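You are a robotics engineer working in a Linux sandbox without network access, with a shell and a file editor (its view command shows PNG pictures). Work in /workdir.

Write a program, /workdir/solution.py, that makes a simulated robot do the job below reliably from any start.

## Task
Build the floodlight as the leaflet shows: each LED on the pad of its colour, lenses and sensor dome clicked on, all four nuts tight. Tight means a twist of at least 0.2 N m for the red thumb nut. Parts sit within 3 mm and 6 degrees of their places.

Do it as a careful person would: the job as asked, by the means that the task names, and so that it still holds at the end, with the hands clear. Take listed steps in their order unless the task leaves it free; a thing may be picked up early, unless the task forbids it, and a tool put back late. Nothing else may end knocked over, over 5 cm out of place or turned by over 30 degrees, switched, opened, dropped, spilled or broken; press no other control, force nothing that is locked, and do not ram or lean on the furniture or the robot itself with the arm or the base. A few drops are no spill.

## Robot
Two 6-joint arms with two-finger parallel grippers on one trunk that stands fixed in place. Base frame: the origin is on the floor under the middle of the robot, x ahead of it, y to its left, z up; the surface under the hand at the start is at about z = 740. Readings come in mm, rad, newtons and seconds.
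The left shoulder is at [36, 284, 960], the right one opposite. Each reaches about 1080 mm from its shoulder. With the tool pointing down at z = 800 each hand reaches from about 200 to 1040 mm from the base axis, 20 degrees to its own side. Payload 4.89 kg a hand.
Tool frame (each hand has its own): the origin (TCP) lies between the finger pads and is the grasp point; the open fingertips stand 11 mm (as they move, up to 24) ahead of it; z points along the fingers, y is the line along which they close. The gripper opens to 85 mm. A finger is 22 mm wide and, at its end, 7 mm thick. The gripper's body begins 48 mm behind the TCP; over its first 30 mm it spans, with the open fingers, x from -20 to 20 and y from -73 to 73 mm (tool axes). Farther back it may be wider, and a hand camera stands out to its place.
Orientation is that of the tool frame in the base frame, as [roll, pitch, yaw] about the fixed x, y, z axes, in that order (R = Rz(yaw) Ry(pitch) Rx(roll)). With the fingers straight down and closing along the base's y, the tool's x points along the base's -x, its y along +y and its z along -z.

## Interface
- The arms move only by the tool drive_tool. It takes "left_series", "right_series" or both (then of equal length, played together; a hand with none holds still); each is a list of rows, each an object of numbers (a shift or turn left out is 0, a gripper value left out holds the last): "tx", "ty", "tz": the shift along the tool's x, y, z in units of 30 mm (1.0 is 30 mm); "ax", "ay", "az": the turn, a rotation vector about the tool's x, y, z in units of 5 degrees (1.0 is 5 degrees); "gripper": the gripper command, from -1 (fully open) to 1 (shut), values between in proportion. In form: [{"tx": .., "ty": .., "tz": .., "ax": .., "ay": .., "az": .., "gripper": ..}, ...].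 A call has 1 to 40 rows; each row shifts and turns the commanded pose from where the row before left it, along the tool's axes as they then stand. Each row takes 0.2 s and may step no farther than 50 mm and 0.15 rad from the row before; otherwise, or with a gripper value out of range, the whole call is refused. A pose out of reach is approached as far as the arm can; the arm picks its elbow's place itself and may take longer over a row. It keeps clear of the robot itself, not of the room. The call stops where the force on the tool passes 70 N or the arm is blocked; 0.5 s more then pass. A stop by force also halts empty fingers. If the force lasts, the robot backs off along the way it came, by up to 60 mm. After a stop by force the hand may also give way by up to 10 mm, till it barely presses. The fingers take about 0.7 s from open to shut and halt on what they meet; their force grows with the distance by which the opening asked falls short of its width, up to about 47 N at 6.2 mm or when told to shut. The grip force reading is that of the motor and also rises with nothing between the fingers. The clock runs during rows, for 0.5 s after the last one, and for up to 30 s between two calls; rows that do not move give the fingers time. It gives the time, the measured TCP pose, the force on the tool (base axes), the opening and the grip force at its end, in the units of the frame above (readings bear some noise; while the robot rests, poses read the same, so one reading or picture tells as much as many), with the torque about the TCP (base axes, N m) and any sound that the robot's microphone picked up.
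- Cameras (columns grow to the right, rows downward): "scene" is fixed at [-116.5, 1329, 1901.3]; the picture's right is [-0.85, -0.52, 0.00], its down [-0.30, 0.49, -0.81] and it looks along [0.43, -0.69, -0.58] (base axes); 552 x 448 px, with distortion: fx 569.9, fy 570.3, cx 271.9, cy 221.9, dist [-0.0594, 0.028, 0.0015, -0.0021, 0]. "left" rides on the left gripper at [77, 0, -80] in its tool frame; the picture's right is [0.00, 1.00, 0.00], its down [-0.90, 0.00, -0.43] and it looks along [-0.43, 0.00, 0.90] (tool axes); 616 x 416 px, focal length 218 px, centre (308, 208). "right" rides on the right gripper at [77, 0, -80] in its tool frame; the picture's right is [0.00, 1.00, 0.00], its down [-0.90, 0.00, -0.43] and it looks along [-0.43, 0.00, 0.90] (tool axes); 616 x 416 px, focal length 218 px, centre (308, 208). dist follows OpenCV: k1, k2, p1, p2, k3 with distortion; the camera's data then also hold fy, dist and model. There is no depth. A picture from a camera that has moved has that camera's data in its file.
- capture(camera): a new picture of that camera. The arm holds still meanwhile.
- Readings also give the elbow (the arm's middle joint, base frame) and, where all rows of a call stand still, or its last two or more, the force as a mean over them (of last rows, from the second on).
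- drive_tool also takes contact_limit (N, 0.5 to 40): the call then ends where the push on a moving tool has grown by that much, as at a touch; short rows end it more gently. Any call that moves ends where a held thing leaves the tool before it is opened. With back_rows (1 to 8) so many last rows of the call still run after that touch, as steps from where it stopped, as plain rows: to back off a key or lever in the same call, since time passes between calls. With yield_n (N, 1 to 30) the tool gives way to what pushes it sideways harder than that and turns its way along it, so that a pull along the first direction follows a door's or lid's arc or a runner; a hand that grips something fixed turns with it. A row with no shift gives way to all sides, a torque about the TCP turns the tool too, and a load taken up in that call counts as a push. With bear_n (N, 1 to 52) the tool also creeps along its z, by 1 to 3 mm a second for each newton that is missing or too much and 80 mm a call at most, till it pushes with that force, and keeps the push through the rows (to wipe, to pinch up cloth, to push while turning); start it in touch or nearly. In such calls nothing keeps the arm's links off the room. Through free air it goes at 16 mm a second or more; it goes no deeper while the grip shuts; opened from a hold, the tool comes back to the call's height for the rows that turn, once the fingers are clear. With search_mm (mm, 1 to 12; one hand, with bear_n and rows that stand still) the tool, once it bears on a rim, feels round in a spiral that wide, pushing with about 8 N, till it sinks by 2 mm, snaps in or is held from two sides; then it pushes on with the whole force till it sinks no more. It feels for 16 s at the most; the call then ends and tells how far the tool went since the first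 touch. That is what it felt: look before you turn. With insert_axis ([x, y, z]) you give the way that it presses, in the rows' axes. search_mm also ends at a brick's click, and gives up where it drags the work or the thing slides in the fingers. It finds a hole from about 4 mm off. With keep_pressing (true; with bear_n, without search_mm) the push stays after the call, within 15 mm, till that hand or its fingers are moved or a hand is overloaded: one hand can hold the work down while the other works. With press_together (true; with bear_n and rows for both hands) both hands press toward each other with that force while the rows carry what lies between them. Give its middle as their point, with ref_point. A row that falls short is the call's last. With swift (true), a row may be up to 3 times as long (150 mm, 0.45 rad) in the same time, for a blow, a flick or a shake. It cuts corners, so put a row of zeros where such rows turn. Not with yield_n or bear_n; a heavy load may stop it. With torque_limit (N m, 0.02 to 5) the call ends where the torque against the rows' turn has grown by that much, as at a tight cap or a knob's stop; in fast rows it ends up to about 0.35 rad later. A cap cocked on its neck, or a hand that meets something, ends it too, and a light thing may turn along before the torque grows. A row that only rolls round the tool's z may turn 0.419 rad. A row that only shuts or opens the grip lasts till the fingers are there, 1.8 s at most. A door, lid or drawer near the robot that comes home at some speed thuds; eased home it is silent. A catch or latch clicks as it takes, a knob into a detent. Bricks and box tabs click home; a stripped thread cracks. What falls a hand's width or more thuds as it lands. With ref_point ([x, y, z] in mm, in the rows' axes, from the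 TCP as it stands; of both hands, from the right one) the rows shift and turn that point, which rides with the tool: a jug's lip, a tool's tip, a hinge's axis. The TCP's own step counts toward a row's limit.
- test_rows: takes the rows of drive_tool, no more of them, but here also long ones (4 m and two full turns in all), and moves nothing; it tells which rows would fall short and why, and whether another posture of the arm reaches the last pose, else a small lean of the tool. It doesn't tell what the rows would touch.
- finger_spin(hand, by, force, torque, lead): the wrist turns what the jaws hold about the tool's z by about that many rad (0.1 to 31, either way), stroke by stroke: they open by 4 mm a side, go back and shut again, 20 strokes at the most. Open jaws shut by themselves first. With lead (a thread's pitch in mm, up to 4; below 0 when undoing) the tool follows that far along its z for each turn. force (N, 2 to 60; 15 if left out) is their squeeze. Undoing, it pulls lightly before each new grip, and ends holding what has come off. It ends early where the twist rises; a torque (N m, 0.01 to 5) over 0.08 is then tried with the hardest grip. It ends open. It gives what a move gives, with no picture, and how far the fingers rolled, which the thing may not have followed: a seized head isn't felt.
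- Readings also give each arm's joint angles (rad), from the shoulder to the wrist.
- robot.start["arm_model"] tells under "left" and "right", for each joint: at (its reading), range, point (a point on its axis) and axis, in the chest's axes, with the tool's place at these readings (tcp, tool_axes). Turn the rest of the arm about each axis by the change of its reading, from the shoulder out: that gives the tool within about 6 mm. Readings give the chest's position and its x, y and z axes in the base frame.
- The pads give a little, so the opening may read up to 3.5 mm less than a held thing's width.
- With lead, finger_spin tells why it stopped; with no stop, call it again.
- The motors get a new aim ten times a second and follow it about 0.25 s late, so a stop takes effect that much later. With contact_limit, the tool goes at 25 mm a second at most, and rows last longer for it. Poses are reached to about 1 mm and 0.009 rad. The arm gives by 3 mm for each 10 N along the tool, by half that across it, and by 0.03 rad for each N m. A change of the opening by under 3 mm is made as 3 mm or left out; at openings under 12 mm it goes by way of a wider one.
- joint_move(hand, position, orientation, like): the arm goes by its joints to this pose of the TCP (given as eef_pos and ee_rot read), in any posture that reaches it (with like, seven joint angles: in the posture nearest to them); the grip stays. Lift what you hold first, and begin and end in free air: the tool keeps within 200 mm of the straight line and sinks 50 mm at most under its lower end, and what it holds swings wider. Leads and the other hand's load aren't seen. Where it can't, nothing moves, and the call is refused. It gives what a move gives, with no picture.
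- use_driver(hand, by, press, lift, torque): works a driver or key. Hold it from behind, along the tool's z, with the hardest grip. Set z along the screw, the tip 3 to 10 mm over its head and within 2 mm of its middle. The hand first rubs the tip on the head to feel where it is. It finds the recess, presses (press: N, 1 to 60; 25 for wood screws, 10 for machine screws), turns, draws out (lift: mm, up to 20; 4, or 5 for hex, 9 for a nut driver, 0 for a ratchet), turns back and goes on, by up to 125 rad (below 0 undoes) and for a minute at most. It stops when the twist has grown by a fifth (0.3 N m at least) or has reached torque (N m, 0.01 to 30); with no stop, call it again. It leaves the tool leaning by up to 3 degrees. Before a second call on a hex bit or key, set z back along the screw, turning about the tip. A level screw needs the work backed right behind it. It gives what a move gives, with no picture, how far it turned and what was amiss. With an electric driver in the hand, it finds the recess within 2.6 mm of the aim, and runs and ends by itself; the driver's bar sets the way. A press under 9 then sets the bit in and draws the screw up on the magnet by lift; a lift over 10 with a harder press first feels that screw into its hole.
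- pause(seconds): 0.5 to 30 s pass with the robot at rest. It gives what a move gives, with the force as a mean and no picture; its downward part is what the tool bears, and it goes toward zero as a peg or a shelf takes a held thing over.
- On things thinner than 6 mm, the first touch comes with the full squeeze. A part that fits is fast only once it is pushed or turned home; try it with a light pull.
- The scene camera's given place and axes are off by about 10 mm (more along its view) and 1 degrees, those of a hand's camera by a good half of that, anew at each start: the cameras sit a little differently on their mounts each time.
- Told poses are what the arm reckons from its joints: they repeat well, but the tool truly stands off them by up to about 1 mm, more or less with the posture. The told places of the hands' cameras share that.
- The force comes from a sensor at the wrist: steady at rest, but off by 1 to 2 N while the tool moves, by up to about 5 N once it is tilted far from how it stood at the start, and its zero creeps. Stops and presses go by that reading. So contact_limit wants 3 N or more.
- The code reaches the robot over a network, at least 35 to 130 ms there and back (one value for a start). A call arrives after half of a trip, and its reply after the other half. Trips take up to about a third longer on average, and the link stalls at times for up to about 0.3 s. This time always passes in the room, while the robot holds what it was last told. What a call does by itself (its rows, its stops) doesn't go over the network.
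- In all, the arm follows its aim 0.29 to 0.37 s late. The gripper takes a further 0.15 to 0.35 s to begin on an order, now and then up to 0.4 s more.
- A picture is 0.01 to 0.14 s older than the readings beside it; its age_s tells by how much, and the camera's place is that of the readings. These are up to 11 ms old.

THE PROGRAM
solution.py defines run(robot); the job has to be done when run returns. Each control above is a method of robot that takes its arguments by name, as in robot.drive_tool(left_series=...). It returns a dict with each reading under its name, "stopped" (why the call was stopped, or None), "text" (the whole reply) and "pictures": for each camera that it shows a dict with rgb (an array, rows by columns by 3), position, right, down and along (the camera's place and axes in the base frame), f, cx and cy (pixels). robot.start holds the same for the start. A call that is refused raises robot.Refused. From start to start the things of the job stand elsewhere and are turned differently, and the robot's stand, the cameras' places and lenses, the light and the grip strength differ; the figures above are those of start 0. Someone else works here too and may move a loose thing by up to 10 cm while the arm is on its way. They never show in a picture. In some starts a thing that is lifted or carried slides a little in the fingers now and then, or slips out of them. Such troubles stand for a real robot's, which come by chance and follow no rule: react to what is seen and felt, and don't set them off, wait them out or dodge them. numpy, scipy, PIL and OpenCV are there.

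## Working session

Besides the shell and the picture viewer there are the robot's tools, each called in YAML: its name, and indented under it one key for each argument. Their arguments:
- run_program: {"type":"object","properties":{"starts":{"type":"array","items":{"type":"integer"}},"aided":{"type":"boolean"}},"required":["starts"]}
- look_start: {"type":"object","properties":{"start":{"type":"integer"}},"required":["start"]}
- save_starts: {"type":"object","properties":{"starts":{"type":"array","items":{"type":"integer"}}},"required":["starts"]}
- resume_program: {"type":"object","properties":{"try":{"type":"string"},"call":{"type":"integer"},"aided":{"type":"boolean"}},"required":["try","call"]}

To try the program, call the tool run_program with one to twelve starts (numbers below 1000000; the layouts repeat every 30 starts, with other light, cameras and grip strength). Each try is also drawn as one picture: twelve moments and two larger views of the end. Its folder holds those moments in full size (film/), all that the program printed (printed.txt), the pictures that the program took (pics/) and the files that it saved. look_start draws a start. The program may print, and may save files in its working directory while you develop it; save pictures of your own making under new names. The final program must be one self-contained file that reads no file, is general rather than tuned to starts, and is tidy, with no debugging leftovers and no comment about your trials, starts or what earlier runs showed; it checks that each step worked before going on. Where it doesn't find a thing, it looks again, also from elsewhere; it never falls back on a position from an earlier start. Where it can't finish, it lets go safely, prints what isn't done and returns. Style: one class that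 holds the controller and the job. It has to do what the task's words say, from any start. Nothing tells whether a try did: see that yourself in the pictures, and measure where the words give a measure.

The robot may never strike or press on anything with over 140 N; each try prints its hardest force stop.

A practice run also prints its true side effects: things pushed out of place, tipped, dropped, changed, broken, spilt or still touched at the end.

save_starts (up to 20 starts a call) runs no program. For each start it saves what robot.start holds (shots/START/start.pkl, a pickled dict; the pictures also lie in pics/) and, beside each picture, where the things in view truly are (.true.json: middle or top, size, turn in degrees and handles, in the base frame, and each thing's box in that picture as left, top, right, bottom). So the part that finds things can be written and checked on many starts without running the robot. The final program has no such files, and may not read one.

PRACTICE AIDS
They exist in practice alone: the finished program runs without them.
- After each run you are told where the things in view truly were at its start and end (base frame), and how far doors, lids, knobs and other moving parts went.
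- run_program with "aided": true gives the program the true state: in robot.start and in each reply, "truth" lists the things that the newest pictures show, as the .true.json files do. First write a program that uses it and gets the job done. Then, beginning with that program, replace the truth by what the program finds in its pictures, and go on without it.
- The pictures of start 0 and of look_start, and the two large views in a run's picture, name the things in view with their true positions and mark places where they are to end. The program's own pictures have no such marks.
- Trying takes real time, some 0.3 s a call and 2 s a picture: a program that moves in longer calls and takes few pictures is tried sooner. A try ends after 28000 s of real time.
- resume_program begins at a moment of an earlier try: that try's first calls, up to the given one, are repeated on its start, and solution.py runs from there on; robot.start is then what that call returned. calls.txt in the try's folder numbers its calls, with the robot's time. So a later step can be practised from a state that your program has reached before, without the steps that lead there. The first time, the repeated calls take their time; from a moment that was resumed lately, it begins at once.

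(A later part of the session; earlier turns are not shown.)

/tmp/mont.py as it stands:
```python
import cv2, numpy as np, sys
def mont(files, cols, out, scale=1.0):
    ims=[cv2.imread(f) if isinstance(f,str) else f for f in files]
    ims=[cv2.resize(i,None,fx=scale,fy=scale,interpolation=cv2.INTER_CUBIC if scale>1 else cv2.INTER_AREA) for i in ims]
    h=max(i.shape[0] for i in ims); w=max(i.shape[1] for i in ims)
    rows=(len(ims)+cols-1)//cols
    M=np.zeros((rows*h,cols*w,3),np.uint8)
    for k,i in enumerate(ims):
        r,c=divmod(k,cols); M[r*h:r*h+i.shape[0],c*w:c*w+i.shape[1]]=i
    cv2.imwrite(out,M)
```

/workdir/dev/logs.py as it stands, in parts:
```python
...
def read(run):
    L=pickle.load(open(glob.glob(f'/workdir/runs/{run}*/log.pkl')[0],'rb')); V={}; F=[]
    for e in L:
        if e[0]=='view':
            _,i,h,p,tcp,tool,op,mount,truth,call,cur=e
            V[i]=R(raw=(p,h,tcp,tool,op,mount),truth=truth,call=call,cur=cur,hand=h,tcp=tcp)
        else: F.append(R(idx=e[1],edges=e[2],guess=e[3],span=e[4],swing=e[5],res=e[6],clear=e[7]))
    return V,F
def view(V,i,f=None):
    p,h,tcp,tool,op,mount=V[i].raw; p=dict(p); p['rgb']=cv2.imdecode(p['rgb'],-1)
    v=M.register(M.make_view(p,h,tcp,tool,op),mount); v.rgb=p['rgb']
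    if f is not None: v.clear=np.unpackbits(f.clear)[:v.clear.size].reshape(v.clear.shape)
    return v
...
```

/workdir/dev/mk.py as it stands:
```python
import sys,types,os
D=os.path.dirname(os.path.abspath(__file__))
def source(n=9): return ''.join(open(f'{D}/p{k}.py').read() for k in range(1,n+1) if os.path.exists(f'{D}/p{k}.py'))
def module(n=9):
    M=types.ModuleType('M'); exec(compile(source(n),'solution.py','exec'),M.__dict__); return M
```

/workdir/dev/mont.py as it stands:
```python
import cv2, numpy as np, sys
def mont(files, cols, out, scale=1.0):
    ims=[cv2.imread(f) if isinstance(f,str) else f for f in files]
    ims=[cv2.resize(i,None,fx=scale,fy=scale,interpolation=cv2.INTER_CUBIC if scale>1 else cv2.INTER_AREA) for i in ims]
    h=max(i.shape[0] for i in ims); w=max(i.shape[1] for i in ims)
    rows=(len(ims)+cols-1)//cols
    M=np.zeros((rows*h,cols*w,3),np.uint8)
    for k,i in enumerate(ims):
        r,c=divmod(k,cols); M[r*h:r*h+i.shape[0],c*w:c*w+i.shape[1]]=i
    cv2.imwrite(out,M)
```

run_program:
  starts: [63,65,66,68,75,77,82,83,85,89,72,64]
  aided: true

```text
start 63: the program ran to its end; ended at 971 s after 545 calls; force stops 0; side effects: none; picture: runs/020_start63/film.png
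truly, at the start (base frame, mm): warm flood led middle [787.0, -116.0, 746.0], turned 126.0 degrees; flood reflector middle [656.0, 23.0, 756.0], turned -47.0 degrees; cool flood led middle [872.0, 422.0, 746.0], turned 137.0 degrees; flood reflector middle [987.0, 91.0, 756.0], turned 47.0 degrees; warm flood led middle [604.0, 113.0, 746.0], turned 152.0 degrees; flood reflector middle [983.0, 433.0, 756.0], turned -115.0 degrees; cool flood led middle [597.0, -144.0, 746.0], turned -13.0 degrees; flood reflector middle [682.0, 165.0, 756.0], turned -67.0 degrees; floodlight shell middle [907.0, 238.0, 763.0], turned -96.0 degrees; floodlight front middle [932.0, -208.0, 748.0], turned -90.0 degrees; flood lens middle [688.0, -228.0, 745.0], turned -30.0 degrees; red thumb nut middle [642.0, 290.0, 747.0], turned -59.0 degrees; flood lens middle [972.0, -363.0, 745.0], turned -141.0 degrees; red thumb nut middle [762.0, 452.0, 747.0], turned 70.0 degrees; flood lens middle [714.0, -66.0, 745.0], turned 177.0 degrees; red thumb nut middle [704.0, -129.0, 747.0], turned -114.0 degrees
truly, at the end (base frame, mm): warm flood led middle [856.0, -20.0, 776.0], turned -180.0 degrees; flood reflector middle [856.0, -20.0, 791.0], turned -76.0 degrees; cool flood led middle [784.0, -21.0, 776.0], turned 90.0 degrees; flood reflector middle [784.0, -21.0, 802.0], turned 140.0 degrees; warm flood led middle [783.0, 52.0, 776.0], turned -180.0 degrees; flood reflector middle [784.0, -21.0, 791.0], turned -130.0 degrees; cool flood led middle [856.0, 52.0, 776.0], turned 1.0 degrees; flood reflector middle [856.0, 52.0, 791.0], turned -57.0 degrees; floodlight shell middle [907.0, 238.0, 763.0], turned -96.0 degrees; floodlight front middle [932.0, -208.0, 748.0], turned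 -90.0 degrees; flood lens middle [688.0, -228.0, 745.0], turned -30.0 degrees; red thumb nut middle [642.0, 290.0, 747.0], turned -59.0 degrees; flood lens middle [972.0, -363.0, 745.0], turned -141.0 degrees; red thumb nut middle [762.0, 452.0, 747.0], turned 70.0 degrees; flood lens middle [671.0, -60.0, 745.0], turned 172.0 degrees; red thumb nut middle [704.0, -129.0, 747.0], turned -114.0 degrees
Trying again: the reflector part is not on its seat.
Trying again: the reflector part does not sit right.
Trying again: something is in the way of the reflector part.
Trying again: the reflector part does not sit right.
Trying again: something is in the way of the reflector part.
Trying again: the reflector part does not sit right.
Stopped: the step failed each time. Not fitted: reflector, reflector, lens, lens, lens, lens, shell, front, nut, nut, nut, nut, dome.
The hands could not be taken clear: the left arm did not get to its goal: None.
calls 545 sim 970 s real 841 s

start 65: the program ran to its end; ended at 866 s after 499 calls; force stops 0; side effects: none; picture: runs/020_start65/film.png
truly, at the start (base frame, mm): warm flood led middle [724.0, -228.0, 746.0], turned -140.0 degrees; flood reflector middle [660.0, 240.0, 756.0], turned -162.0 degrees; cool flood led middle [606.0, 326.0, 746.0], turned 41.0 degrees; flood reflector middle [995.0, 442.0, 756.0], turned 73.0 degrees; warm flood led middle [615.0, 109.0, 746.0], turned -67.0 degrees; flood reflector middle [712.0, 83.0, 756.0], turned -2.0 degrees; cool flood led middle [985.0, 67.0, 746.0], turned -143.0 degrees; flood reflector middle [812.0, 109.0, 756.0], turned -115.0 degrees; floodlight shell middle [945.0, 195.0, 763.0], turned -90.0 degrees; floodlight front middle [902.0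, -242.0, 748.0], turned -75.0 degrees; flood lens middle [882.0, -411.0, 745.0], turned -164.0 degrees; red thumb nut middle [715.0, 359.0, 747.0], turned -144.0 degrees; flood lens middle [558.0, -179.0, 745.0], turned 161.0 degrees; red thumb nut middle [951.0, 338.0, 747.0], turned -69.0 degrees; flood lens middle [638.0, -114.0, 745.0], turned -65.0 degrees; red thumb nut middle [1008.0, -488.0, 747.0], turned 91.0 degrees
truly, at the end (base frame, mm): warm flood led middle [775.0, 0.0, 776.0], turned 180.0 degrees; flood reflector middle [725.0, 113.0, 757.0], turned -171.0 degrees; cool flood led middle [847.0, 0.0, 776.0], turned 0.0 degrees; flood reflector middle [776.0, -72.0, 791.0], turned 68.0 degrees; warm flood led middle [847.0, -72.0, 776.0], turned -90.0 degrees; flood reflector middle [847.0, -72.0, 791.0], turned 17.0 degrees; cool flood led middle [775.0, -72.0, 776.0], turned 0.0 degrees; flood reflector middle [848.0, 1.0, 791.0], turned -105.0 degrees; floodlight shell middle [826.0, 270.0, 763.0], turned 0.0 degrees; floodlight front middle [902.0, -242.0, 748.0], turned -75.0 degrees; flood lens middle [882.0, -411.0, 745.0], turned -164.0 degrees; red thumb nut middle [715.0, 359.0, 747.0], turned -144.0 degrees; flood lens middle [558.0, -179.0, 745.0], turned 161.0 degrees; red thumb nut middle [951.0, 338.0, 747.0], turned -69.0 degrees; flood lens middle [638.0, -114.0, 745.0], turned -65.0 degrees; red thumb nut middle [1008.0, -488.0, 747.0], turned 91.0 degrees
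Trying again: the left arm did not get to its goal: stopped in row 11 (left hand): the held thing left the tool; the commanded pose is now the measured one.
Trying again: the reflector part is not where it was.
Trying again: no reflector part is in sight.
Trying again: no reflector part is in sight.
Trying again: no reflector part is in sight.
Trying again: no reflector part is in sight.
Trying again: no reflector part is in sight.
Trying again: no reflector part is in sight.
Stopped: the step failed each time. Not fitted: reflector, lens, lens, lens, lens, shell, front, nut, nut, nut, nut, dome.
calls 499 sim 866 s real 618 s

start 66: the program ran to its end; ended at 524 s after 305 calls; force stops 0; side effects: none; picture: runs/020_start66/film.png
truly, at the start (base frame, mm): warm flood led middle [544.0, 13.0, 746.0], turned -98.0 degrees; flood reflector middle [657.0, 171.0, 756.0], turned 28.0 degrees; cool flood led middle [656.0, -40.0, 746.0], turned 112.0 degrees; flood reflector middle [671.0, 323.0, 756.0], turned -126.0 degrees; warm flood led middle [650.0, -392.0, 746.0], turned 171.0 degrees; flood reflector middle [628.0, 73.0, 756.0], turned -97.0 degrees; cool flood led middle [578.0, -148.0, 746.0], turned -152.0 degrees; flood reflector middle [900.0, 334.0, 756.0], turned 162.0 degrees; floodlight shell middle [877.0, 175.0, 763.0], turned -90.0 degrees; floodlight front middle [821.0, -307.0, 748.0], turned -95.0 degrees; flood lens middle [671.0, -253.0, 745.0], turned -68.0 degrees; red thumb nut middle [668.0, 240.0, 747.0], turned -132.0 degrees; flood lens middle [786.0, -571.0, 745.0], turned -41.0 degrees; red thumb nut middle [570.0, 103.0, 747.0], turned -178.0 degrees; flood lens middle [656.0, -128.0, 745.0], turned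 -63.0 degrees; red thumb nut middle [681.0, -457.0, 747.0], turned -100.0 degrees
truly, at the end (base frame, mm): warm flood led middle [764.0, -49.0, 776.0], turned -89.0 degrees; flood reflector middle [657.0, 171.0, 756.0], turned 28.0 degrees; cool flood led middle [764.0, -121.0, 776.0], turned -180.0 degrees; flood reflector middle [671.0, 323.0, 756.0], turned -126.0 degrees; warm flood led middle [836.0, -121.0, 776.0], turned -180.0 degrees; flood reflector middle [628.0, 73.0, 756.0], turned -97.0 degrees; cool flood led middle [836.0, -49.0, 776.0], turned -180.0 degrees; flood reflector middle [900.0, 334.0, 756.0], turned 162.0 degrees; floodlight shell middle [877.0, 175.0, 763.0], turned -90.0 degrees; floodlight front middle [821.0, -307.0, 748.0], turned -95.0 degrees; flood lens middle [671.0, -253.0, 745.0], turned -68.0 degrees; red thumb nut middle [668.0, 240.0, 747.0], turned -132.0 degrees; flood lens middle [786.0, -571.0, 745.0], turned -41.0 degrees; red thumb nut middle [570.0, 103.0, 747.0], turned -178.0 degrees; flood lens middle [656.0, -128.0, 745.0], turned -63.0 degrees; red thumb nut middle [681.0, -457.0, 747.0], turned -100.0 degrees
Trying again: the cool part is not where it was.
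Trying again: the warm part has left the fingers.
Trying again: no warm part is in sight.
Trying again: no warm part is in sight.
Trying again: no warm part is in sight.
Trying again: no warm part is in sight.
Trying again: no warm part is in sight.
Stopped: the step failed each time. Not fitted: warm, reflector, reflector, reflector, reflector, lens, lens, lens, lens, shell, front, nut, nut, nut, nut, dome.
calls 305 sim 524 s real 388 s

start 68: the program ran to its end; ended at 1716 s after 641 calls; force stops 0; side effects: none; picture: runs/020_start68/film.png
truly, at the start (base frame, mm): warm flood led middle [490.0, 90.0, 746.0], turned -176.0 degrees; flood reflector middle [496.0, 246.0, 756.0], turned -123.0 degrees; cool flood led middle [666.0, -381.0, 746.0], turned -144.0 degrees; flood reflector middle [541.0, -85.0, 756.0], turned 170.0 degrees; warm flood led middle [616.0, -295.0, 746.0], turned -60.0 degrees; flood reflector middle [883.0, 312.0, 756.0], turned -68.0 degrees; cool flood led middle [609.0, -45.0, 746.0], turned -113.0 degrees; flood reflector middle [641.0, 275.0, 756.0], turned -79.0 degrees; floodlight shell middle [738.0, 114.0, 763.0], turned 96.0 degrees; floodlight front middle [799.0, -283.0, 748.0], turned -93.0 degrees; flood lens middle [671.0, -464.0, 745.0], turned -40.0 degrees; red thumb nut middle [597.0, 207.0, 747.0], turned -88.0 degrees; flood lens middle [774.0, -440.0, 745.0], turned -94.0 degrees; red thumb nut middle [460.0, 4.0, 747.0], turned -154.0 degrees; flood lens middle [543.0, -235.0, 745.0], turned 89.0 degrees; red thumb nut middle [623.0, -140.0, 747.0], turned -86.0 degrees
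truly, at the end (base frame, mm): warm flood led middle [712.0, -49.0, 776.0], turned -179.0 degrees; flood reflector middle [712.0, -49.0, 791.0], turned -112.0 degrees; cool flood led middle [713.0, -121.0, 776.0], turned -89.0 degrees; flood reflector middle [785.0, -120.0, 791.0], turned 152.0 degrees; warm flood led middle [785.0, -120.0, 776.0], turned -89.0 degrees; flood reflector middle [713.0, -120.0, 791.0], turned -69.0 degrees; flood reflector middle [785.0, -48.0, 791.0], turned -77.0 degrees; floodlight shell middle [748.0, -84.0, 793.0], turned 90.0 degrees; floodlight front middle [748.0, -85.0, 824.0], turned -89.0 degrees; flood lens middle [713.0, -120.0, 810.0], turned -18.0 degrees; red thumb nut middle [679.0, -17.0, 827.0], turned -101.0 degrees; flood lens middle [785.0, -48.0, 810.0], turned -82.0 degrees; red thumb nut middle [681.0, -153.0, 827.0], turned -139.0 degrees; flood lens middle [785.0, -120.0, 810.0], turned 80.0 degrees; red thumb nut middle [817.0, -152.0, 827.0], turned -112.0 degrees; flood lens middle [712.0, -49.0, 810.0], turned -48.0 degrees
Trying again: the dome part has slid in the fingers.
Trying again: the dome part has slid in the fingers.
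Trying again: the dome part has slid in the fingers.
Trying again: the dome part has slid in the fingers.
The floodlight is built.
calls 641 sim 1716 s real 2143 s

start 75: the program ran to its end; ended at 999 s after 587 calls; force stops 0; side effects: none; picture: runs/020_start75/film.png
truly, at the start (base frame, mm): warm flood led middle [431.0, 104.0, 746.0], turned 11.0 degrees; flood reflector middle [615.0, 205.0, 756.0], turned 176.0 degrees; cool flood led middle [545.0, 213.0, 746.0], turned -96.0 degrees; flood reflector middle [767.0, 367.0, 756.0], turned -67.0 degrees; warm flood led middle [509.0, 5.0, 746.0], turned 94.0 degrees; flood reflector middle [589.0, 354.0, 756.0], turned -18.0 degrees; cool flood led middle [486.0, -86.0, 746.0], turned 111.0 degrees; flood reflector middle [344.0, 116.0, 756.0], turned 132.0 degrees; floodlight shell middle [741.0, 223.0, 763.0], turned -90.0 degrees; floodlight front middle [661.0, -198.0, 748.0], turned 16.0 degrees; flood lens middle [508.0, -237.0, 745.0], turned 89.0 degrees; red thumb nut middle [597.0, 143.0, 747.0], turned -29.0 degrees; flood lens middle [389.0, -193.0, 745.0], turned -112.0 degrees; red thumb nut middle [579.0, 273.0, 747.0], turned 145.0 degrees; flood lens middle [504.0, 86.0, 745.0], turned -20.0 degrees; red thumb nut middle [651.0, -468.0, 747.0], turned 5.0 degrees
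truly, at the end (base frame, mm): flood reflector middle [687.0, -21.0, 791.0], turned -166.0 degrees; flood reflector middle [615.0, 52.0, 791.0], turned -77.0 degrees; flood reflector middle [615.0, -21.0, 791.0], turned -29.0 degrees; flood reflector middle [687.0, 51.0, 791.0], turned 82.0 degrees; floodlight shell middle [651.0, 15.0, 793.0], turned -90.0 degrees; floodlight front middle [650.0, 15.0, 824.0], turned 0.0 degrees; flood lens middle [687.0, 51.0, 810.0], turned 79.0 degrees; red thumb nut middle [597.0, 143.0, 747.0], turned -29.0 degrees; flood lens middle [615.0, -21.0, 810.0], turned -132.0 degrees; red thumb nut middle [579.0, 273.0, 747.0], turned 145.0 degrees; flood lens middle [687.0, -21.0, 810.0], turned -60.0 degrees; red thumb nut middle [651.0, -468.0, 747.0], turned 5.0 degrees; flood lens middle [615.0, 52.0, 810.0], turned 45.0 degrees; red thumb nut middle [873.0, -338.0, 747.0], turned 165.0 degrees; sensor dome middle [428.0, -24.0, 752.0], turned 107.0 degrees
Trying again: the nut part is not where it was.
Trying again: the nut part is not where it was.
Trying again: the nut part is not where it was.
Trying again: the nut part is not where it was.
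Trying again: the nut part is not where it was.
Trying again: the nut part is not where it was.
Stopped: the step failed each time. Not fitted: nut, nut, nut, nut, dome.
calls 587 sim 999 s real 777 s

start 77: the program ran to its end; ended at 2425 s after 1323 calls; force stops 0; side effects: none; picture: runs/020_start77/film.png
truly, at the start (base frame, mm): warm flood led middle [757.0, -248.0, 746.0], turned 67.0 degrees; flood reflector middle [724.0, 110.0, 756.0], turned 147.0 degrees; cool flood led middle [587.0, -101.0, 746.0], turned -83.0 degrees; flood reflector middle [489.0, 179.0, 756.0], turned -87.0 degrees; warm flood led middle [933.0, 96.0, 746.0], turned 145.0 degrees; flood reflector middle [733.0, 401.0, 756.0], turned 178.0 degrees; cool flood led middle [494.0, -284.0, 746.0], turned 81.0 degrees; flood reflector middle [578.0, 103.0, 756.0], turned -65.0 degrees; floodlight shell middle [902.0, 317.0, 763.0], turned -21.0 degrees; floodlight front middle [889.0, -286.0, 748.0], turned -87.0 degrees; flood lens middle [680.0, -166.0, 745.0], turned 96.0 degrees; red thumb nut middle [941.0, -6.0, 747.0], turned 136.0 degrees; flood lens middle [900.0, -513.0, 745.0], turned 28.0 degrees; red thumb nut middle [671.0, 195.0, 747.0], turned 43.0 degrees; flood lens middle [613.0, -426.0, 745.0], turned 8.0 degrees; red thumb nut middle [770.0, -429.0, 747.0], turned 116.0 degrees
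truly, at the end (base frame, mm): flood reflector middle [839.0, -68.0, 791.0], turned 106.0 degrees; flood reflector middle [767.0, -68.0, 791.0], turned -76.0 degrees; flood reflector middle [766.0, 4.0, 791.0], turned 168.0 degrees; flood reflector middle [838.0, 4.0, 791.0], turned -45.0 degrees; floodlight shell middle [802.0, -32.0, 793.0], turned -90.0 degrees; floodlight front middle [802.0, -32.0, 824.0], turned -90.0 degrees; flood lens middle [839.0, -68.0, 810.0], turned 86.0 degrees; red thumb nut middle [941.0, -6.0, 747.0], turned 136.0 degrees; flood lens middle [766.0, 4.0, 810.0], turned 88.0 degrees; red thumb nut middle [870.0, 36.0, 827.0], turned 32.0 degrees; flood lens middle [767.0, -68.0, 810.0], turned 18.0 degrees; red thumb nut middle [734.0, -101.0, 827.0], turned 111.0 degrees; flood lens middle [838.0, 4.0, 810.0], turned -69.0 degrees; red thumb nut middle [870.0, -100.0, 827.0], turned 47.0 degrees; sensor dome middle [552.0, -136.0, 752.0], turned -169.0 degrees
Trying again: the cool part has slid in the fingers.
Trying again: the dome part is not where it was.
Trying again: no nut part could be taken.
Trying again: no nut part could be taken.
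Trying again: no nut part could be taken.
Trying again: no nut part could be taken.
Trying again: no nut part could be taken.
Stopped: the step failed each time. Not fitted: nut, dome.
calls 1323 sim 2425 s real 2404 s

start 82: the program ran to its end; ended at 514 s after 271 calls; force stops 0; side effects: none; picture: runs/020_start82/film.png
truly, at the start (base frame, mm): warm flood led middle [937.0, 46.0, 746.0], turned -131.0 degrees; flood reflector middle [578.0, 126.0, 756.0], turned -157.0 degrees; cool flood led middle [665.0, 53.0, 746.0], turned 56.0 degrees; flood reflector middle [693.0, 154.0, 756.0], turned 117.0 degrees; warm flood led middle [700.0, -276.0, 746.0], turned 61.0 degrees; flood reflector middle [676.0, 249.0, 756.0], turned -82.0 degrees; cool flood led middle [529.0, -302.0, 746.0], turned 24.0 degrees; flood reflector middle [771.0, 442.0, 756.0], turned 33.0 degrees; floodlight shell middle [860.0, 289.0, 763.0], turned -1.0 degrees; floodlight front middle [895.0, -215.0, 748.0], turned -90.0 degrees; flood lens middle [565.0, -91.0, 745.0], turned -135.0 degrees; red thumb nut middle [922.0, 141.0, 747.0], turned 91.0 degrees; flood lens middle [737.0, -199.0, 745.0], turned -165.0 degrees; red thumb nut middle [689.0, 377.0, 747.0], turned 139.0 degrees; flood lens middle [802.0, -445.0, 745.0], turned 140.0 degrees; red thumb nut middle [649.0, -96.0, 747.0], turned 122.0 degrees
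truly, at the end (base frame, mm): warm flood led middle [937.0, 46.0, 746.0], turned -131.0 degrees; flood reflector middle [578.0, 126.0, 756.0], turned -157.0 degrees; cool flood led middle [835.0, 46.0, 776.0], turned 89.0 degrees; flood reflector middle [693.0, 154.0, 756.0], turned 117.0 degrees; warm flood led middle [833.0, -26.0, 776.0], turned 89.0 degrees; flood reflector middle [676.0, 249.0, 756.0], turned -82.0 degrees; cool flood led middle [760.0, -24.0, 776.0], turned -2.0 degrees; flood reflector middle [771.0, 442.0, 756.0], turned 33.0 degrees; floodlight shell middle [860.0, 289.0, 763.0], turned -1.0 degrees; floodlight front middle [895.0, -215.0, 748.0], turned -90.0 degrees; flood lens middle [565.0, -91.0, 745.0], turned -135.0 degrees; red thumb nut middle [922.0, 141.0, 747.0], turned 91.0 degrees; flood lens middle [737.0, -199.0, 745.0], turned -165.0 degrees; red thumb nut middle [689.0, 377.0, 747.0], turned 139.0 degrees; flood lens middle [802.0, -445.0, 745.0], turned 140.0 degrees; red thumb nut middle [649.0, -96.0, 747.0], turned 122.0 degrees
Trying again: the warm part does not sit right.
Trying again: the cool part has left the fingers.
Trying again: no cool part is in sight.
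Trying again: no cool part is in sight.
Trying again: no cool part is in sight.
Trying again: no cool part is in sight.
Trying again: no cool part is in sight.
Stopped: the step failed each time. Not fitted: cool, warm, reflector, reflector, reflector, reflector, lens, lens, lens, lens, shell, front, nut, nut, nut, nut, dome.
calls 271 sim 514 s real 393 s

start 83: the program ran to its end; ended at 952 s after 583 calls; force stops 0; side effects: none; picture: runs/020_start83/film.png
truly, at the start (base frame, mm): warm flood led middle [711.0, -138.0, 746.0], turned -23.0 degrees; flood reflector middle [757.0, 439.0, 756.0], turned 11.0 degrees; cool flood led middle [805.0, 159.0, 746.0], turned 116.0 degrees; flood reflector middle [708.0, 141.0, 756.0], turned 99.0 degrees; warm flood led middle [592.0, -165.0, 746.0], turned -177.0 degrees; flood reflector middle [769.0, 286.0, 756.0], turned 76.0 degrees; cool flood led middle [773.0, -167.0, 746.0], turned -110.0 degrees; flood reflector middle [1050.0, 345.0, 756.0], turned 150.0 degrees; floodlight shell middle [945.0, 195.0, 763.0], turned -90.0 degrees; floodlight front middle [922.0, -257.0, 748.0], turned -82.0 degrees; flood lens middle [1017.0, -470.0, 745.0], turned -18.0 degrees; red thumb nut middle [870.0, 320.0, 747.0], turned -111.0 degrees; flood lens middle [816.0, -405.0, 745.0], turned -78.0 degrees; red thumb nut middle [551.0, 207.0, 747.0], turned 50.0 degrees; flood lens middle [675.0, -35.0, 745.0], turned 33.0 degrees; red thumb nut middle [917.0, -414.0, 747.0], turned -96.0 degrees
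truly, at the end (base frame, mm): warm flood led middle [849.0, -71.0, 776.0], turned 0.0 degrees; flood reflector middle [778.0, -72.0, 791.0], turned 0.0 degrees; cool flood led middle [777.0, -72.0, 776.0], turned 90.0 degrees; flood reflector middle [849.0, -71.0, 791.0], turned 70.0 degrees; warm flood led middle [777.0, 1.0, 776.0], turned -180.0 degrees; flood reflector middle [849.0, 0.0, 791.0], turned 75.0 degrees; cool flood led middle [849.0, 0.0, 776.0], turned -180.0 degrees; flood reflector middle [777.0, 1.0, 791.0], turned 140.0 degrees; floodlight shell middle [945.0, 195.0, 763.0], turned -90.0 degrees; floodlight front middle [922.0, -257.0, 748.0], turned -82.0 degrees; flood lens middle [777.0, 1.0, 810.0], turned -3.0 degrees; red thumb nut middle [870.0, 320.0, 747.0], turned -111.0 degrees; flood lens middle [778.0, -72.0, 810.0], turned -67.0 degrees; red thumb nut middle [551.0, 207.0, 747.0], turned 50.0 degrees; flood lens middle [849.0, -71.0, 810.0], turned 14.0 degrees; red thumb nut middle [917.0, -414.0, 747.0], turned -96.0 degrees
Trying again: the right arm did not get to its goal: stopped in row 3 (right hand): the held thing left the tool; the commanded pose is now the measured one.
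Trying again: no lens part is in sight.
Trying again: no lens part is in sight.
Trying again: no lens part is in sight.
Trying again: no lens part is in sight.
Trying again: no lens part is in sight.
Stopped: the step failed each time. Not fitted: lens, shell, front, nut, nut, nut, nut, dome.
calls 583 sim 952 s real 752 s

start 85: the program ran to its end; ended at 2103 s after 863 calls; force stops 1, the hardest at 70 N; side effects: none; picture: runs/020_start85/film.png
truly, at the start (base frame, mm): warm flood led middle [513.0, 20.0, 746.0], turned 108.0 degrees; flood reflector middle [718.0, 286.0, 756.0], turned -73.0 degrees; cool flood led middle [584.0, 127.0, 746.0], turned -3.0 degrees; flood reflector middle [646.0, 45.0, 756.0], turned 11.0 degrees; warm flood led middle [931.0, 3.0, 746.0], turned 95.0 degrees; flood reflector middle [638.0, 196.0, 756.0], turned 177.0 degrees; cool flood led middle [672.0, -136.0, 746.0], turned 0.0 degrees; flood reflector middle [855.0, 354.0, 756.0], turned -35.0 degrees; floodlight shell middle [880.0, 178.0, 763.0], turned -89.0 degrees; floodlight front middle [844.0, -262.0, 748.0], turned -134.0 degrees; flood lens middle [670.0, -280.0, 745.0], turned 167.0 degrees; red thumb nut middle [707.0, 418.0, 747.0], turned -150.0 degrees; flood lens middle [773.0, -432.0, 745.0], turned 66.0 degrees; red thumb nut middle [945.0, 55.0, 747.0], turned 7.0 degrees; flood lens middle [618.0, -58.0, 745.0], turned -111.0 degrees; red thumb nut middle [906.0, -497.0, 747.0], turned 17.0 degrees
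truly, at the end (base frame, mm): warm flood led middle [834.0, -74.0, 776.0], turned 90.0 degrees; flood reflector middle [763.0, -75.0, 791.0], turned -73.0 degrees; cool flood led middle [762.0, -74.0, 776.0], turned 0.0 degrees; flood reflector middle [835.0, -75.0, 791.0], turned -14.0 degrees; warm flood led middle [762.0, -3.0, 776.0], turned 90.0 degrees; flood reflector middle [834.0, -2.0, 791.0], turned -174.0 degrees; cool flood led middle [834.0, -2.0, 776.0], turned 0.0 degrees; flood reflector middle [762.0, -3.0, 791.0], turned -28.0 degrees; floodlight shell middle [798.0, -38.0, 793.0], turned -90.0 degrees; floodlight front middle [797.0, -39.0, 824.0], turned -90.0 degrees; flood lens middle [834.0, -2.0, 810.0], turned 168.0 degrees; red thumb nut middle [866.0, -106.0, 827.0], turned 141.0 degrees; flood lens middle [762.0, -3.0, 810.0], turned 152.0 degrees; red thumb nut middle [729.0, 29.0, 827.0], turned -94.0 degrees; flood lens middle [835.0, -75.0, 810.0], turned -127.0 degrees; red thumb nut middle [730.0, -107.0, 827.0], turned -68.0 degrees
Trying again: the warm part has left the fingers.
Trying again: the warm part does not sit right.
Trying again: the lens part does not sit right.
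Trying again: the lens part has slid in the fingers.
Trying again: the lens part does not sit right.
Trying again: the lens part does not sit right.
Trying again: the nut part has left the fingers.
The floodlight is built.
calls 863 sim 2103 s real 2501 s

start 89: the program ran to its end; ended at 1750 s after 640 calls; force stops 0; side effects: none; picture: runs/020_start89/film.png
truly, at the start (base frame, mm): warm flood led middle [605.0, -25.0, 746.0], turned 40.0 degrees; flood reflector middle [719.0, 231.0, 756.0], turned -50.0 degrees; cool flood led middle [915.0, 380.0, 746.0], turned 52.0 degrees; flood reflector middle [581.0, 224.0, 756.0], turned 163.0 degrees; warm flood led middle [571.0, -117.0, 746.0], turned 109.0 degrees; flood reflector middle [678.0, 318.0, 756.0], turned -95.0 degrees; cool flood led middle [645.0, 82.0, 746.0], turned 87.0 degrees; flood reflector middle [487.0, 46.0, 756.0], turned 101.0 degrees; floodlight shell middle [880.0, 224.0, 763.0], turned -101.0 degrees; floodlight front middle [895.0, -215.0, 748.0], turned -90.0 degrees; flood lens middle [704.0, -120.0, 745.0], turned -79.0 degrees; red thumb nut middle [740.0, 323.0, 747.0], turned 34.0 degrees; flood lens middle [721.0, -300.0, 745.0], turned -77.0 degrees; red thumb nut middle [740.0, 384.0, 747.0], turned 60.0 degrees; flood lens middle [573.0, -402.0, 745.0], turned -133.0 degrees; red thumb nut middle [1027.0, -349.0, 747.0], turned -39.0 degrees
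truly, at the end (base frame, mm): flood reflector middle [836.0, 52.0, 791.0], turned -49.0 degrees; flood reflector middle [836.0, -20.0, 791.0], turned 173.0 degrees; flood reflector middle [765.0, 52.0, 791.0], turned -94.0 degrees; flood reflector middle [764.0, -20.0, 791.0], turned 131.0 degrees; floodlight shell middle [800.0, 16.0, 793.0], turned -90.0 degrees; floodlight front middle [800.0, 15.0, 824.0], turned -90.0 degrees; flood lens middle [836.0, 52.0, 810.0], turned -19.0 degrees; red thumb nut middle [868.0, 83.0, 827.0], turned 19.0 degrees; flood lens middle [836.0, -20.0, 810.0], turned -77.0 degrees; red thumb nut middle [732.0, -52.0, 827.0], turned 30.0 degrees; flood lens middle [765.0, 52.0, 810.0], turned -122.0 degrees; red thumb nut middle [732.0, 84.0, 827.0], turned -128.0 degrees; flood lens middle [764.0, -20.0, 810.0], turned 93.0 degrees; red thumb nut middle [868.0, -53.0, 827.0], turned -95.0 degrees; sensor dome middle [800.0, 15.0, 832.0], turned 12.0 degrees
Trying again: the cool part has left the fingers.
Trying again: the nut part has left the fingers.
The floodlight is built.
calls 640 sim 1750 s real 2186 s

start 72: the program ran to its end; ended at 553 s after 306 calls; force stops 0; side effects: none; picture: runs/020_start72/film.png
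truly, at the start (base frame, mm): warm flood led middle [337.0, 227.0, 746.0], turned 46.0 degrees; flood reflector middle [593.0, 306.0, 756.0], turned -112.0 degrees; cool flood led middle [564.0, 191.0, 746.0], turned 7.0 degrees; flood reflector middle [593.0, 401.0, 756.0], turned -43.0 degrees; warm flood led middle [494.0, -78.0, 746.0], turned 33.0 degrees; flood reflector middle [740.0, 394.0, 756.0], turned 146.0 degrees; cool flood led middle [399.0, -389.0, 746.0], turned 96.0 degrees; flood reflector middle [506.0, 41.0, 756.0], turned -14.0 degrees; floodlight shell middle [737.0, 230.0, 763.0], turned -89.0 degrees; floodlight front middle [739.0, -245.0, 748.0], turned -88.0 degrees; flood lens middle [365.0, -141.0, 745.0], turned -130.0 degrees; red thumb nut middle [373.0, 140.0, 747.0], turned 137.0 degrees; flood lens middle [569.0, -265.0, 745.0], turned -111.0 degrees; red thumb nut middle [419.0, 299.0, 747.0], turned -68.0 degrees; flood lens middle [675.0, -481.0, 745.0], turned -108.0 degrees; red thumb nut middle [550.0, -339.0, 747.0], turned -149.0 degrees
truly, at the end (base frame, mm): warm flood led middle [337.0, 227.0, 746.0], turned 46.0 degrees; flood reflector middle [593.0, 306.0, 756.0], turned -112.0 degrees; cool flood led middle [686.0, 51.0, 776.0], turned 0.0 degrees; flood reflector middle [593.0, 401.0, 756.0], turned -43.0 degrees; warm flood led middle [686.0, -21.0, 776.0], turned 0.0 degrees; flood reflector middle [740.0, 394.0, 756.0], turned 146.0 degrees; cool flood led middle [515.0, 135.0, 746.0], turned 120.0 degrees; flood reflector middle [506.0, 41.0, 756.0], turned -14.0 degrees; floodlight shell middle [737.0, 230.0, 763.0], turned -89.0 degrees; floodlight front middle [739.0, -245.0, 748.0], turned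 -88.0 degrees; flood lens middle [365.0, -141.0, 745.0], turned -130.0 degrees; red thumb nut middle [373.0, 140.0, 747.0], turned 137.0 degrees; flood lens middle [569.0, -265.0, 745.0], turned -111.0 degrees; red thumb nut middle [419.0, 299.0, 747.0], turned -68.0 degrees; flood lens middle [675.0, -481.0, 745.0], turned -108.0 degrees; red thumb nut middle [550.0, -339.0, 747.0], turned -149.0 degrees
Trying again: the cool part has left the fingers.
Trying again: the cool part has left the fingers.
Trying again: something is in the way of the cool part.
Trying again: something is in the way of the cool part.
Trying again: something is in the way of the cool part.
Trying again: something is in the way of the cool part.
Stopped: the step failed each time. Not fitted: cool, cool, warm, reflector, reflector, reflector, reflector, lens, lens, lens, lens, shell, front, nut, nut, nut, nut, dome.
calls 306 sim 553 s real 406 s

start 64: the program ran to its end; ended at 1679 s after 634 calls; force stops 0; side effects: none; picture: runs/020_start64/film.png
truly, at the start (base frame, mm): warm flood led middle [838.0, 18.0, 746.0], turned 19.0 degrees; flood reflector middle [434.0, 55.0, 756.0], turned -108.0 degrees; cool flood led middle [574.0, 213.0, 746.0], turned 95.0 degrees; flood reflector middle [628.0, 503.0, 756.0], turned -66.0 degrees; warm flood led middle [608.0, -126.0, 746.0], turned -123.0 degrees; flood reflector middle [402.0, 202.0, 756.0], turned 99.0 degrees; cool flood led middle [383.0, -91.0, 746.0], turned -158.0 degrees; flood reflector middle [537.0, 111.0, 756.0], turned 80.0 degrees; floodlight shell middle [720.0, 286.0, 763.0], turned -92.0 degrees; floodlight front middle [764.0, -189.0, 748.0], turned -82.0 degrees; flood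 lens middle [536.0, 18.0, 745.0], turned 70.0 degrees; red thumb nut middle [603.0, 374.0, 747.0], turned 176.0 degrees; flood lens middle [500.0, -234.0, 745.0], turned -8.0 degrees; red thumb nut middle [784.0, 432.0, 747.0], turned 9.0 degrees; flood lens middle [843.0, -458.0, 745.0], turned -54.0 degrees; red thumb nut middle [600.0, -432.0, 747.0], turned 76.0 degrees
truly, at the end (base frame, mm): warm flood led middle [737.0, -20.0, 776.0], turned 0.0 degrees; flood reflector middle [736.0, 51.0, 791.0], turned -79.0 degrees; cool flood led middle [736.0, 51.0, 776.0], turned 90.0 degrees; flood reflector middle [666.0, 52.0, 791.0], turned -85.0 degrees; warm flood led middle [665.0, 52.0, 776.0], turned 180.0 degrees; flood reflector middle [665.0, -20.0, 791.0], turned 109.0 degrees; cool flood led middle [665.0, -20.0, 776.0], turned 180.0 degrees; flood reflector middle [737.0, -20.0, 791.0], turned 101.0 degrees; floodlight shell middle [701.0, 16.0, 793.0], turned -90.0 degrees; floodlight front middle [701.0, 15.0, 824.0], turned -90.0 degrees; flood lens middle [737.0, -20.0, 810.0], turned 40.0 degrees; red thumb nut middle [769.0, 83.0, 827.0], turned 149.0 degrees; flood lens middle [665.0, -20.0, 810.0], turned -18.0 degrees; red thumb nut middle [632.0, -52.0, 827.0], turned -29.0 degrees; flood lens middle [666.0, 52.0, 810.0], turned -9.0 degrees; red thumb nut middle [633.0, 84.0, 827.0], turned 80.0 degrees
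Trying again: the front part is not where it was.
The floodlight is built.
calls 634 sim 1679 s real 2147 s
```

```bash
cd /workdir/runs && for s in 65 66 72 82 83 85 89; do echo "=== $s"; grep -B7 -E '^! .*(left the fingers|left the tool)' 020_start$s/trace.txt | grep -vE '^! (fill|put_down)' | cut -c1-175 | sed "s/'contact_limit'/cl/"; done
```

```text
=== 65
  272 495s l drive_ 2  [660.2, 240.1, 813.0] F [-0.8, -0.1, 0.2] w 64.0   
  273 497s l drive_ 6 {cl: 4} [659.9, 239.7, 783.3] F [-0.9, -0.1, 0.0] w 64.0   
  274 499s l drive_ 1  [659.9, 239.7, 783.3] F [-0.8, 0.0, 0.2] w 48.8   
   view 58 call 275
< load [-0.03, -0.0, -43.35] 0.0
> set_in left ('reflector', [-36.0, -36.0])
  276 502s l drive_ 17  [749.3, 25.2, 898.8] F [-0.6, -0.3, -0.2] w 47.4 stopped in row 11 (left hand): the held thing left the tool; the comma thud 
! set_in the left arm did not get to its goal: stopped in row 11 (left hand): the held thing left the tool; the commanded pose is now the measured one
=== 66
   drift 50 51 0.0
> sight . ('warm', [-36.0, 36.0])
   fit 51 n 7 at [799.48, -85.4, 740.05] d [-0.2, -0.33] dyaw -0.04 sc 0.76
   fit 51 n 1 at [763.58, -49.22, 740.05] d [0.03, 0.11] dyaw -0.00 sc 1.00
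  175 311s l drive_ 5  [763.7, -48.9, 869.0] F [0.1, -0.4, -0.1] w 36.0   
> feel left [763.84, -49.22, 799.29, -0.0, 0.0] 8.0
  176 314s l drive_ 13 {cl: 4} [763.4, -48.9, 807.7] F [0.0, -0.6, 0.4] w 26.5 stopped in row 13 (left hand): the held thing left the tool; the comma  
! feel the warm part has left the fingers
! set_in the warm part has left the fingers
=== 72
  85 165s l drive_ 2  [563.9, 189.6, 795.7] F [-0.5, 0.0, 0.3] w 50.4   
  86 167s l drive_ 6 {cl: 4} [564.1, 189.9, 768.7] F [-0.4, 0.0, 0.1] w 50.4   
  87 168s l drive_ 1  [564.2, 190.0, 768.7] F [-0.5, 0.0, 0.4] w 36.0   
   view 29 call 88
< load [0.01, -0.0, -28.24] 0.0
> set_in left ('cool', [36.0, 36.0])
  89 170s l drive_ 13  [573.7, 181.8, 843.8] F [-0.4, -0.2, -0.3] w 26.4 stopped in row 4 (left hand): the held thing left the tool; the comman  
! set_in the cool part has left the fingers
--
   drift 43 44 0.0
> sight . ('cool', [36.0, 36.0])
   fit 44 n 5 at [649.89, 14.22, 740.45] d [-0.21, -0.63] dyaw -0.03 sc 0.81
   fit 44 n 1 at [686.22, 50.17, 740.46] d [0.32, -0.03] dyaw -0.00 sc 1.00
  127 233s l drive_ 5  [686.1, 49.7, 869.3] F [-0.2, -0.1, 0.3] w 36.0   
> feel left [686.28, 50.17, 799.49, -0.0, 0.0] 8.0
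  128 234s l drive_ 13 {cl: 4} [686.5, 49.9, 847.2] F [-0.3, 0.1, 0.4] w 26.4 stopped in row 5 (left hand): the held thing left the tool; the comman  
! feel the cool part has left the fingers
! set_in the cool part has left the fingers
=== 82
   drift 37 38 0.0
> sight . ('cool', [-36.0, -36.0])
   fit 38 n 6 at [798.12, 11.6, 740.17] d [0.08, -0.0] dyaw 0.13 sc 0.94
   fit 38 n 1 at [761.09, -23.71, 740.15] d [-0.16, -0.2] dyaw -0.00 sc 0.97
  141 290s r drive_ 5  [761.7, -23.7, 868.8] F [0.6, -0.8, 0.3] w 36.0   
> feel right [761.74, -23.73, 798.32, -0.02, -0.0] 8.0
  142 291s r drive_ 13 {cl: 4} [761.8, -23.6, 846.3] F [0.7, -0.1, 0.2] w 26.3 stopped in row 5 (right hand): the held thing left the tool; the comma  
! feel the cool part has left the fingers
! set_in the cool part has left the fingers
=== 83
  449 744s r drive_ 4 {'bear_n': 20} [778.0, 0.9, 838.9] F [-2.4, -2.2, 21.6] w 35.6   
  450 745s r drive_ 4 {'bear_n': 30} [778.0, 0.9, 838.8] F [-3.8, -4.4, 29.4] w 35.6   
  451 747s r drive_ 4 {'bear_n': 40} [778.0, 1.0, 837.6] F [-6.7, -3.1, 39.2] w 36.0  snap 
  452 748s r drive_ 1  [777.9, 1.0, 838.0] F [-2.0, -2.4, 19.8] w 34.8   
  453 749s r drive_ 1  [778.0, 1.0, 838.1] F [-0.5, -0.4, 11.7] w 34.4   
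  454 749s r drive_ 1  [778.2, 1.0, 838.2] F [-1.1, -0.4, 6.5] w 34.4   
  455 750s r drive_ 6  [777.8, 0.4, 875.2] F [-0.4, 0.3, 0.9] w 38.0 stopped in row 3 (right hand): the held thing left the tool; the comma  
! check the right arm did not get to its goal: stopped in row 3 (right hand): the held thing left the tool; the commanded pose is now the measured one
=== 85
  158 300s l drive_ 2  [861.4, 151.1, 795.2] F [0.0, 0.0, 0.2] w 50.4   
  159 302s l drive_ 6 {cl: 4} [861.6, 151.0, 769.4] F [0.1, -0.1, -0.2] w 50.4   
  160 303s l drive_ 1  [861.6, 151.0, 769.5] F [0.3, -0.2, 0.3] w 36.0   
   view 39 call 161
< load [0.06, -0.0, -29.25] 0.0
> set_in left ('warm', [-36.0, 36.0])
  162 306s l drive_ 14  [776.7, 0.1, 914.6] F [-0.3, 0.0, -0.1] w 26.4 stopped in row 14 (left hand): the held thing left the tool; the comma  
! set_in the warm part has left the fingers
--
  734 1566s r drive_ 2  [894.6, -405.2, 798.5] F [-0.3, 0.5, 1.2] w 40.8   
  735 1569s r drive_ 7 {cl: 4} [895.0, -405.4, 767.7] F [-0.4, 0.8, 1.8] w 40.8   
  736 1570s r drive_ 1  [895.0, -405.4, 767.8] F [-0.4, 0.7, 1.7] w 26.0   
   view 133 call 737
< load [-0.34, -0.0, -27.55] 0.0
> set_in right ('nut', [-68.0, -68.0])
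  738 1574s r drive_ 17  [747.4, -110.8, 909.2] F [-0.2, 0.3, 1.5] w 15.6 stopped in row 15 (right hand): the held thing left the tool; the comm thud 
! set_in the nut part has left the fingers
=== 89
  63 126s l drive_ 2  [644.6, 81.5, 795.2] F [0.0, -0.2, 0.1] w 50.0   
  64 128s l drive_ 6 {cl: 4} [644.4, 81.5, 768.7] F [0.3, -0.4, 0.3] w 50.0   
  65 129s l drive_ 1  [644.4, 81.5, 768.7] F [0.3, -0.8, 0.0] w 36.0   
   view 25 call 66
< load [-0.13, -0.0, -28.65] 0.0
> set_in left ('cool', [36.0, 36.0])
  67 131s l drive_ 14  [647.0, 81.9, 885.1] F [-0.1, -0.7, -0.4] w 25.9 stopped in row 6 (left hand): the held thing left the tool; the comman  
! set_in the cool part has left the fingers
--
   fit 109 n 2 at [895.37, -345.04, 740.05] d [0.47, 0.16] dyaw 0.00 sc 0.95
  553 1448s r drive_ 7 {cl: 4} [895.7, -344.7, 766.8] F [-0.3, 0.0, 1.0] w 40.3   
  554 1449s r drive_ 1  [895.7, -344.7, 766.9] F [0.2, 0.3, 1.2] w 25.6   
   view 110 call 555
< load [-0.33, -0.0, -26.85] 0.0
> set_in right ('nut', [-68.0, 68.0])
  556 1452s r drive_ 20  [832.5, -162.6, 848.5] F [0.1, -0.7, 0.4] w 16.6 stopped in row 10 (right hand): the held thing left the tool; the comm  
! set_in the nut part has left the fingers
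```

```bash
cd /workdir/dev && cat > t_ph.py <<'E'
import re,sys,glob
for f in sorted(glob.glob(f'/workdir/runs/{sys.argv[1]}_*/trace.txt')):
    t=0;t0=None;out=[];kind=''
    for l in open(f):
        m=re.match(r'\s+(\d+) (\d+)s',l)
        if m: t=int(m[2])
        if l.startswith('> pick'): kind=l.split("'")[3]
        if l.startswith('< load'): t0=t
        if l.startswith('   drift'):
            d=float(l.split()[-1])
            if d>0.6: out.append('%s:d%.2f'%(kind[:3],d))
        if t0 and m and 'left the tool' in l: out.append('%s:SLIP@%d'%(kind[:3],t-t0)); t0=None
        if t0 and l.startswith('< feel'): out.append('%s%d[%s]'%(kind[0],t-t0,l.split()[2][:4])); t0=None
    print(f.split('/')[-2][-2:],*out)
E
python t_ph.py 020; python - <<'E'
from logs import *
ims=[]
V,F=read('020_start65'); 
i=min(V,key=lambda i: np.hypot(*(V[i].tcp[:2]-[790,110]))+(1e3 if i<59 else 0)); ims.append(view(V,i).rgb[:,:,::-1])
V,F=read('020_start85'); print([(i,V[i].cur) for i in range(39,60)])
for i in V:
    if 39<i<56 and V[i].cur in('check',): ims.append(view(V,i).rgb[:,:,::-1])
V,F=read('020_start82'); ims+= [view(V,i).rgb[:,:,::-1] for i in V if V[i].cur=='check'][:3]
mont(ims,2,'m.png')
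E
```

```text
63 w12[0.09] c15[0.19] c12[2.19] w15[2.09] r16[-0.2] r11[-0.4] r13[0.29] r10[10.8] r13[11.2] r10[10.8] r9[11.3] r9[10.8]
64 w10[2.18] c14[-0.3] c16[-0.1] w11[2.28] r12[-0.0] r12[-0.0] r15[-0.2] r17[-0.0] l10[1.28] l10[1.08] l10[1.08] l16[1.48] s11[0.68] f10[-0.2] n10[5.78] n12[6.18] n12[5.98] n13[5.98] d12[0.88]
65 w13[-0.1] c16[0.29] coo:d0.75 c13[0.09] w13[0.09] r12[-0.0] r14[0.19] ref:SLIP@3 r13[-0.1]
66 w14[-0.0] c15[-0.1] c14[0.11] war:SLIP@9
68 w12[2.01] c15[2.61] c15[0.01] w12[0.41] r13[0.11] r12[-0.0] r12[4.41] r12[-0.0] l14[1.21] l15[1.41] l11[1.21] l11[1.61] s12[0.21] f15[-0.0] n9[6.21] n12[10.2] n12[6.21] n11[6.01] dom:d4.25 dom:d4.25 dom:d3.25 dom:d5.00 dom:d1.25 d8[10.8]
72 w11[2.81] coo:SLIP@2 coo:SLIP@6 c11[11.7] c9[12.0] c9[12.0] c9[11.9]
75 w16[0.31] c14[0.41] c11[2.31] w11[2.31] r13[4.61] r13[0.31] r13[-0.0] r15[0.21] l14[1.11] l14[1.21] l12[1.21] l11[1.31] s15[0.71] f10[0.21]
77 w14[2.10] c12[2.00] coo:d2.00 c14[0.20] w12[2.10] r11[0.90] r15[-0.1] r13[4.90] r13[0.40] l10[1.10] l11[1.20] l10[1.20] l14[1.40] s13[0.10] f10[0.20] n13[6.40] n8[6.40] n11[6.20]
82 c11[-0.0] w12[2.18] w11[3.53] coo:SLIP@8
83 w11[0.09] coo:d0.75 c16[0.09] c12[-0.0] w15[0.09] r11[0.09] r11[-0.3] r16[4.69] r12[-0.2] l13[1.19] l10[0.89] l11[1.39] l10[1.19]
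85 w15[2.00] c12[0.40] c12[0.00] war:SLIP@3 war:d1.00 w11[0.30] w13[5.76] r12[0.30] r15[0.00] r13[0.00] r12[-0.3] l9[1.00] l12[1.50] l14[1.40] l11[3.00] len:d2.00 l12[2.90] len:d1.12 l11[1.21] l13[1.61] s16[0.00] f10[0.20] n13[6.10] n9[10.5] nut:SLIP@4 n10[12.3] n8[12.3] d8[9.60]
89 coo:SLIP@2 c10[2.30] w14[0.20] c15[2.50] w11[2.60] r11[0.20] r13[-0.2] r12[-0.1] r12[0.20] l15[1.00] l13[1.30] l11[1.20] l12[1.70] s12[-0.2] f11[-0.1] n9[6.20] n9[10.5] n15[6.10] nut:SLIP@3 n11[12.6] dom:d1.25 d9[10.1]
[(39, 'pick'), (40, 'fill'), (41, 'fill'), (42, 'fill'), (43, 'fill'), (44, 'fill'), (45, 'fill'), (46, 'fill'), (47, 'fill'), (48, 'fill'), (49, 'fill'), (50, 'fill'), (51, 'fill'), (52, 'pick'), (53, 'pick'), (54, 'pick'), (55, 'set_in'), (56, 'check'), (57, 'pick'), (58, 'pick'), (59, 'set_in')]
```

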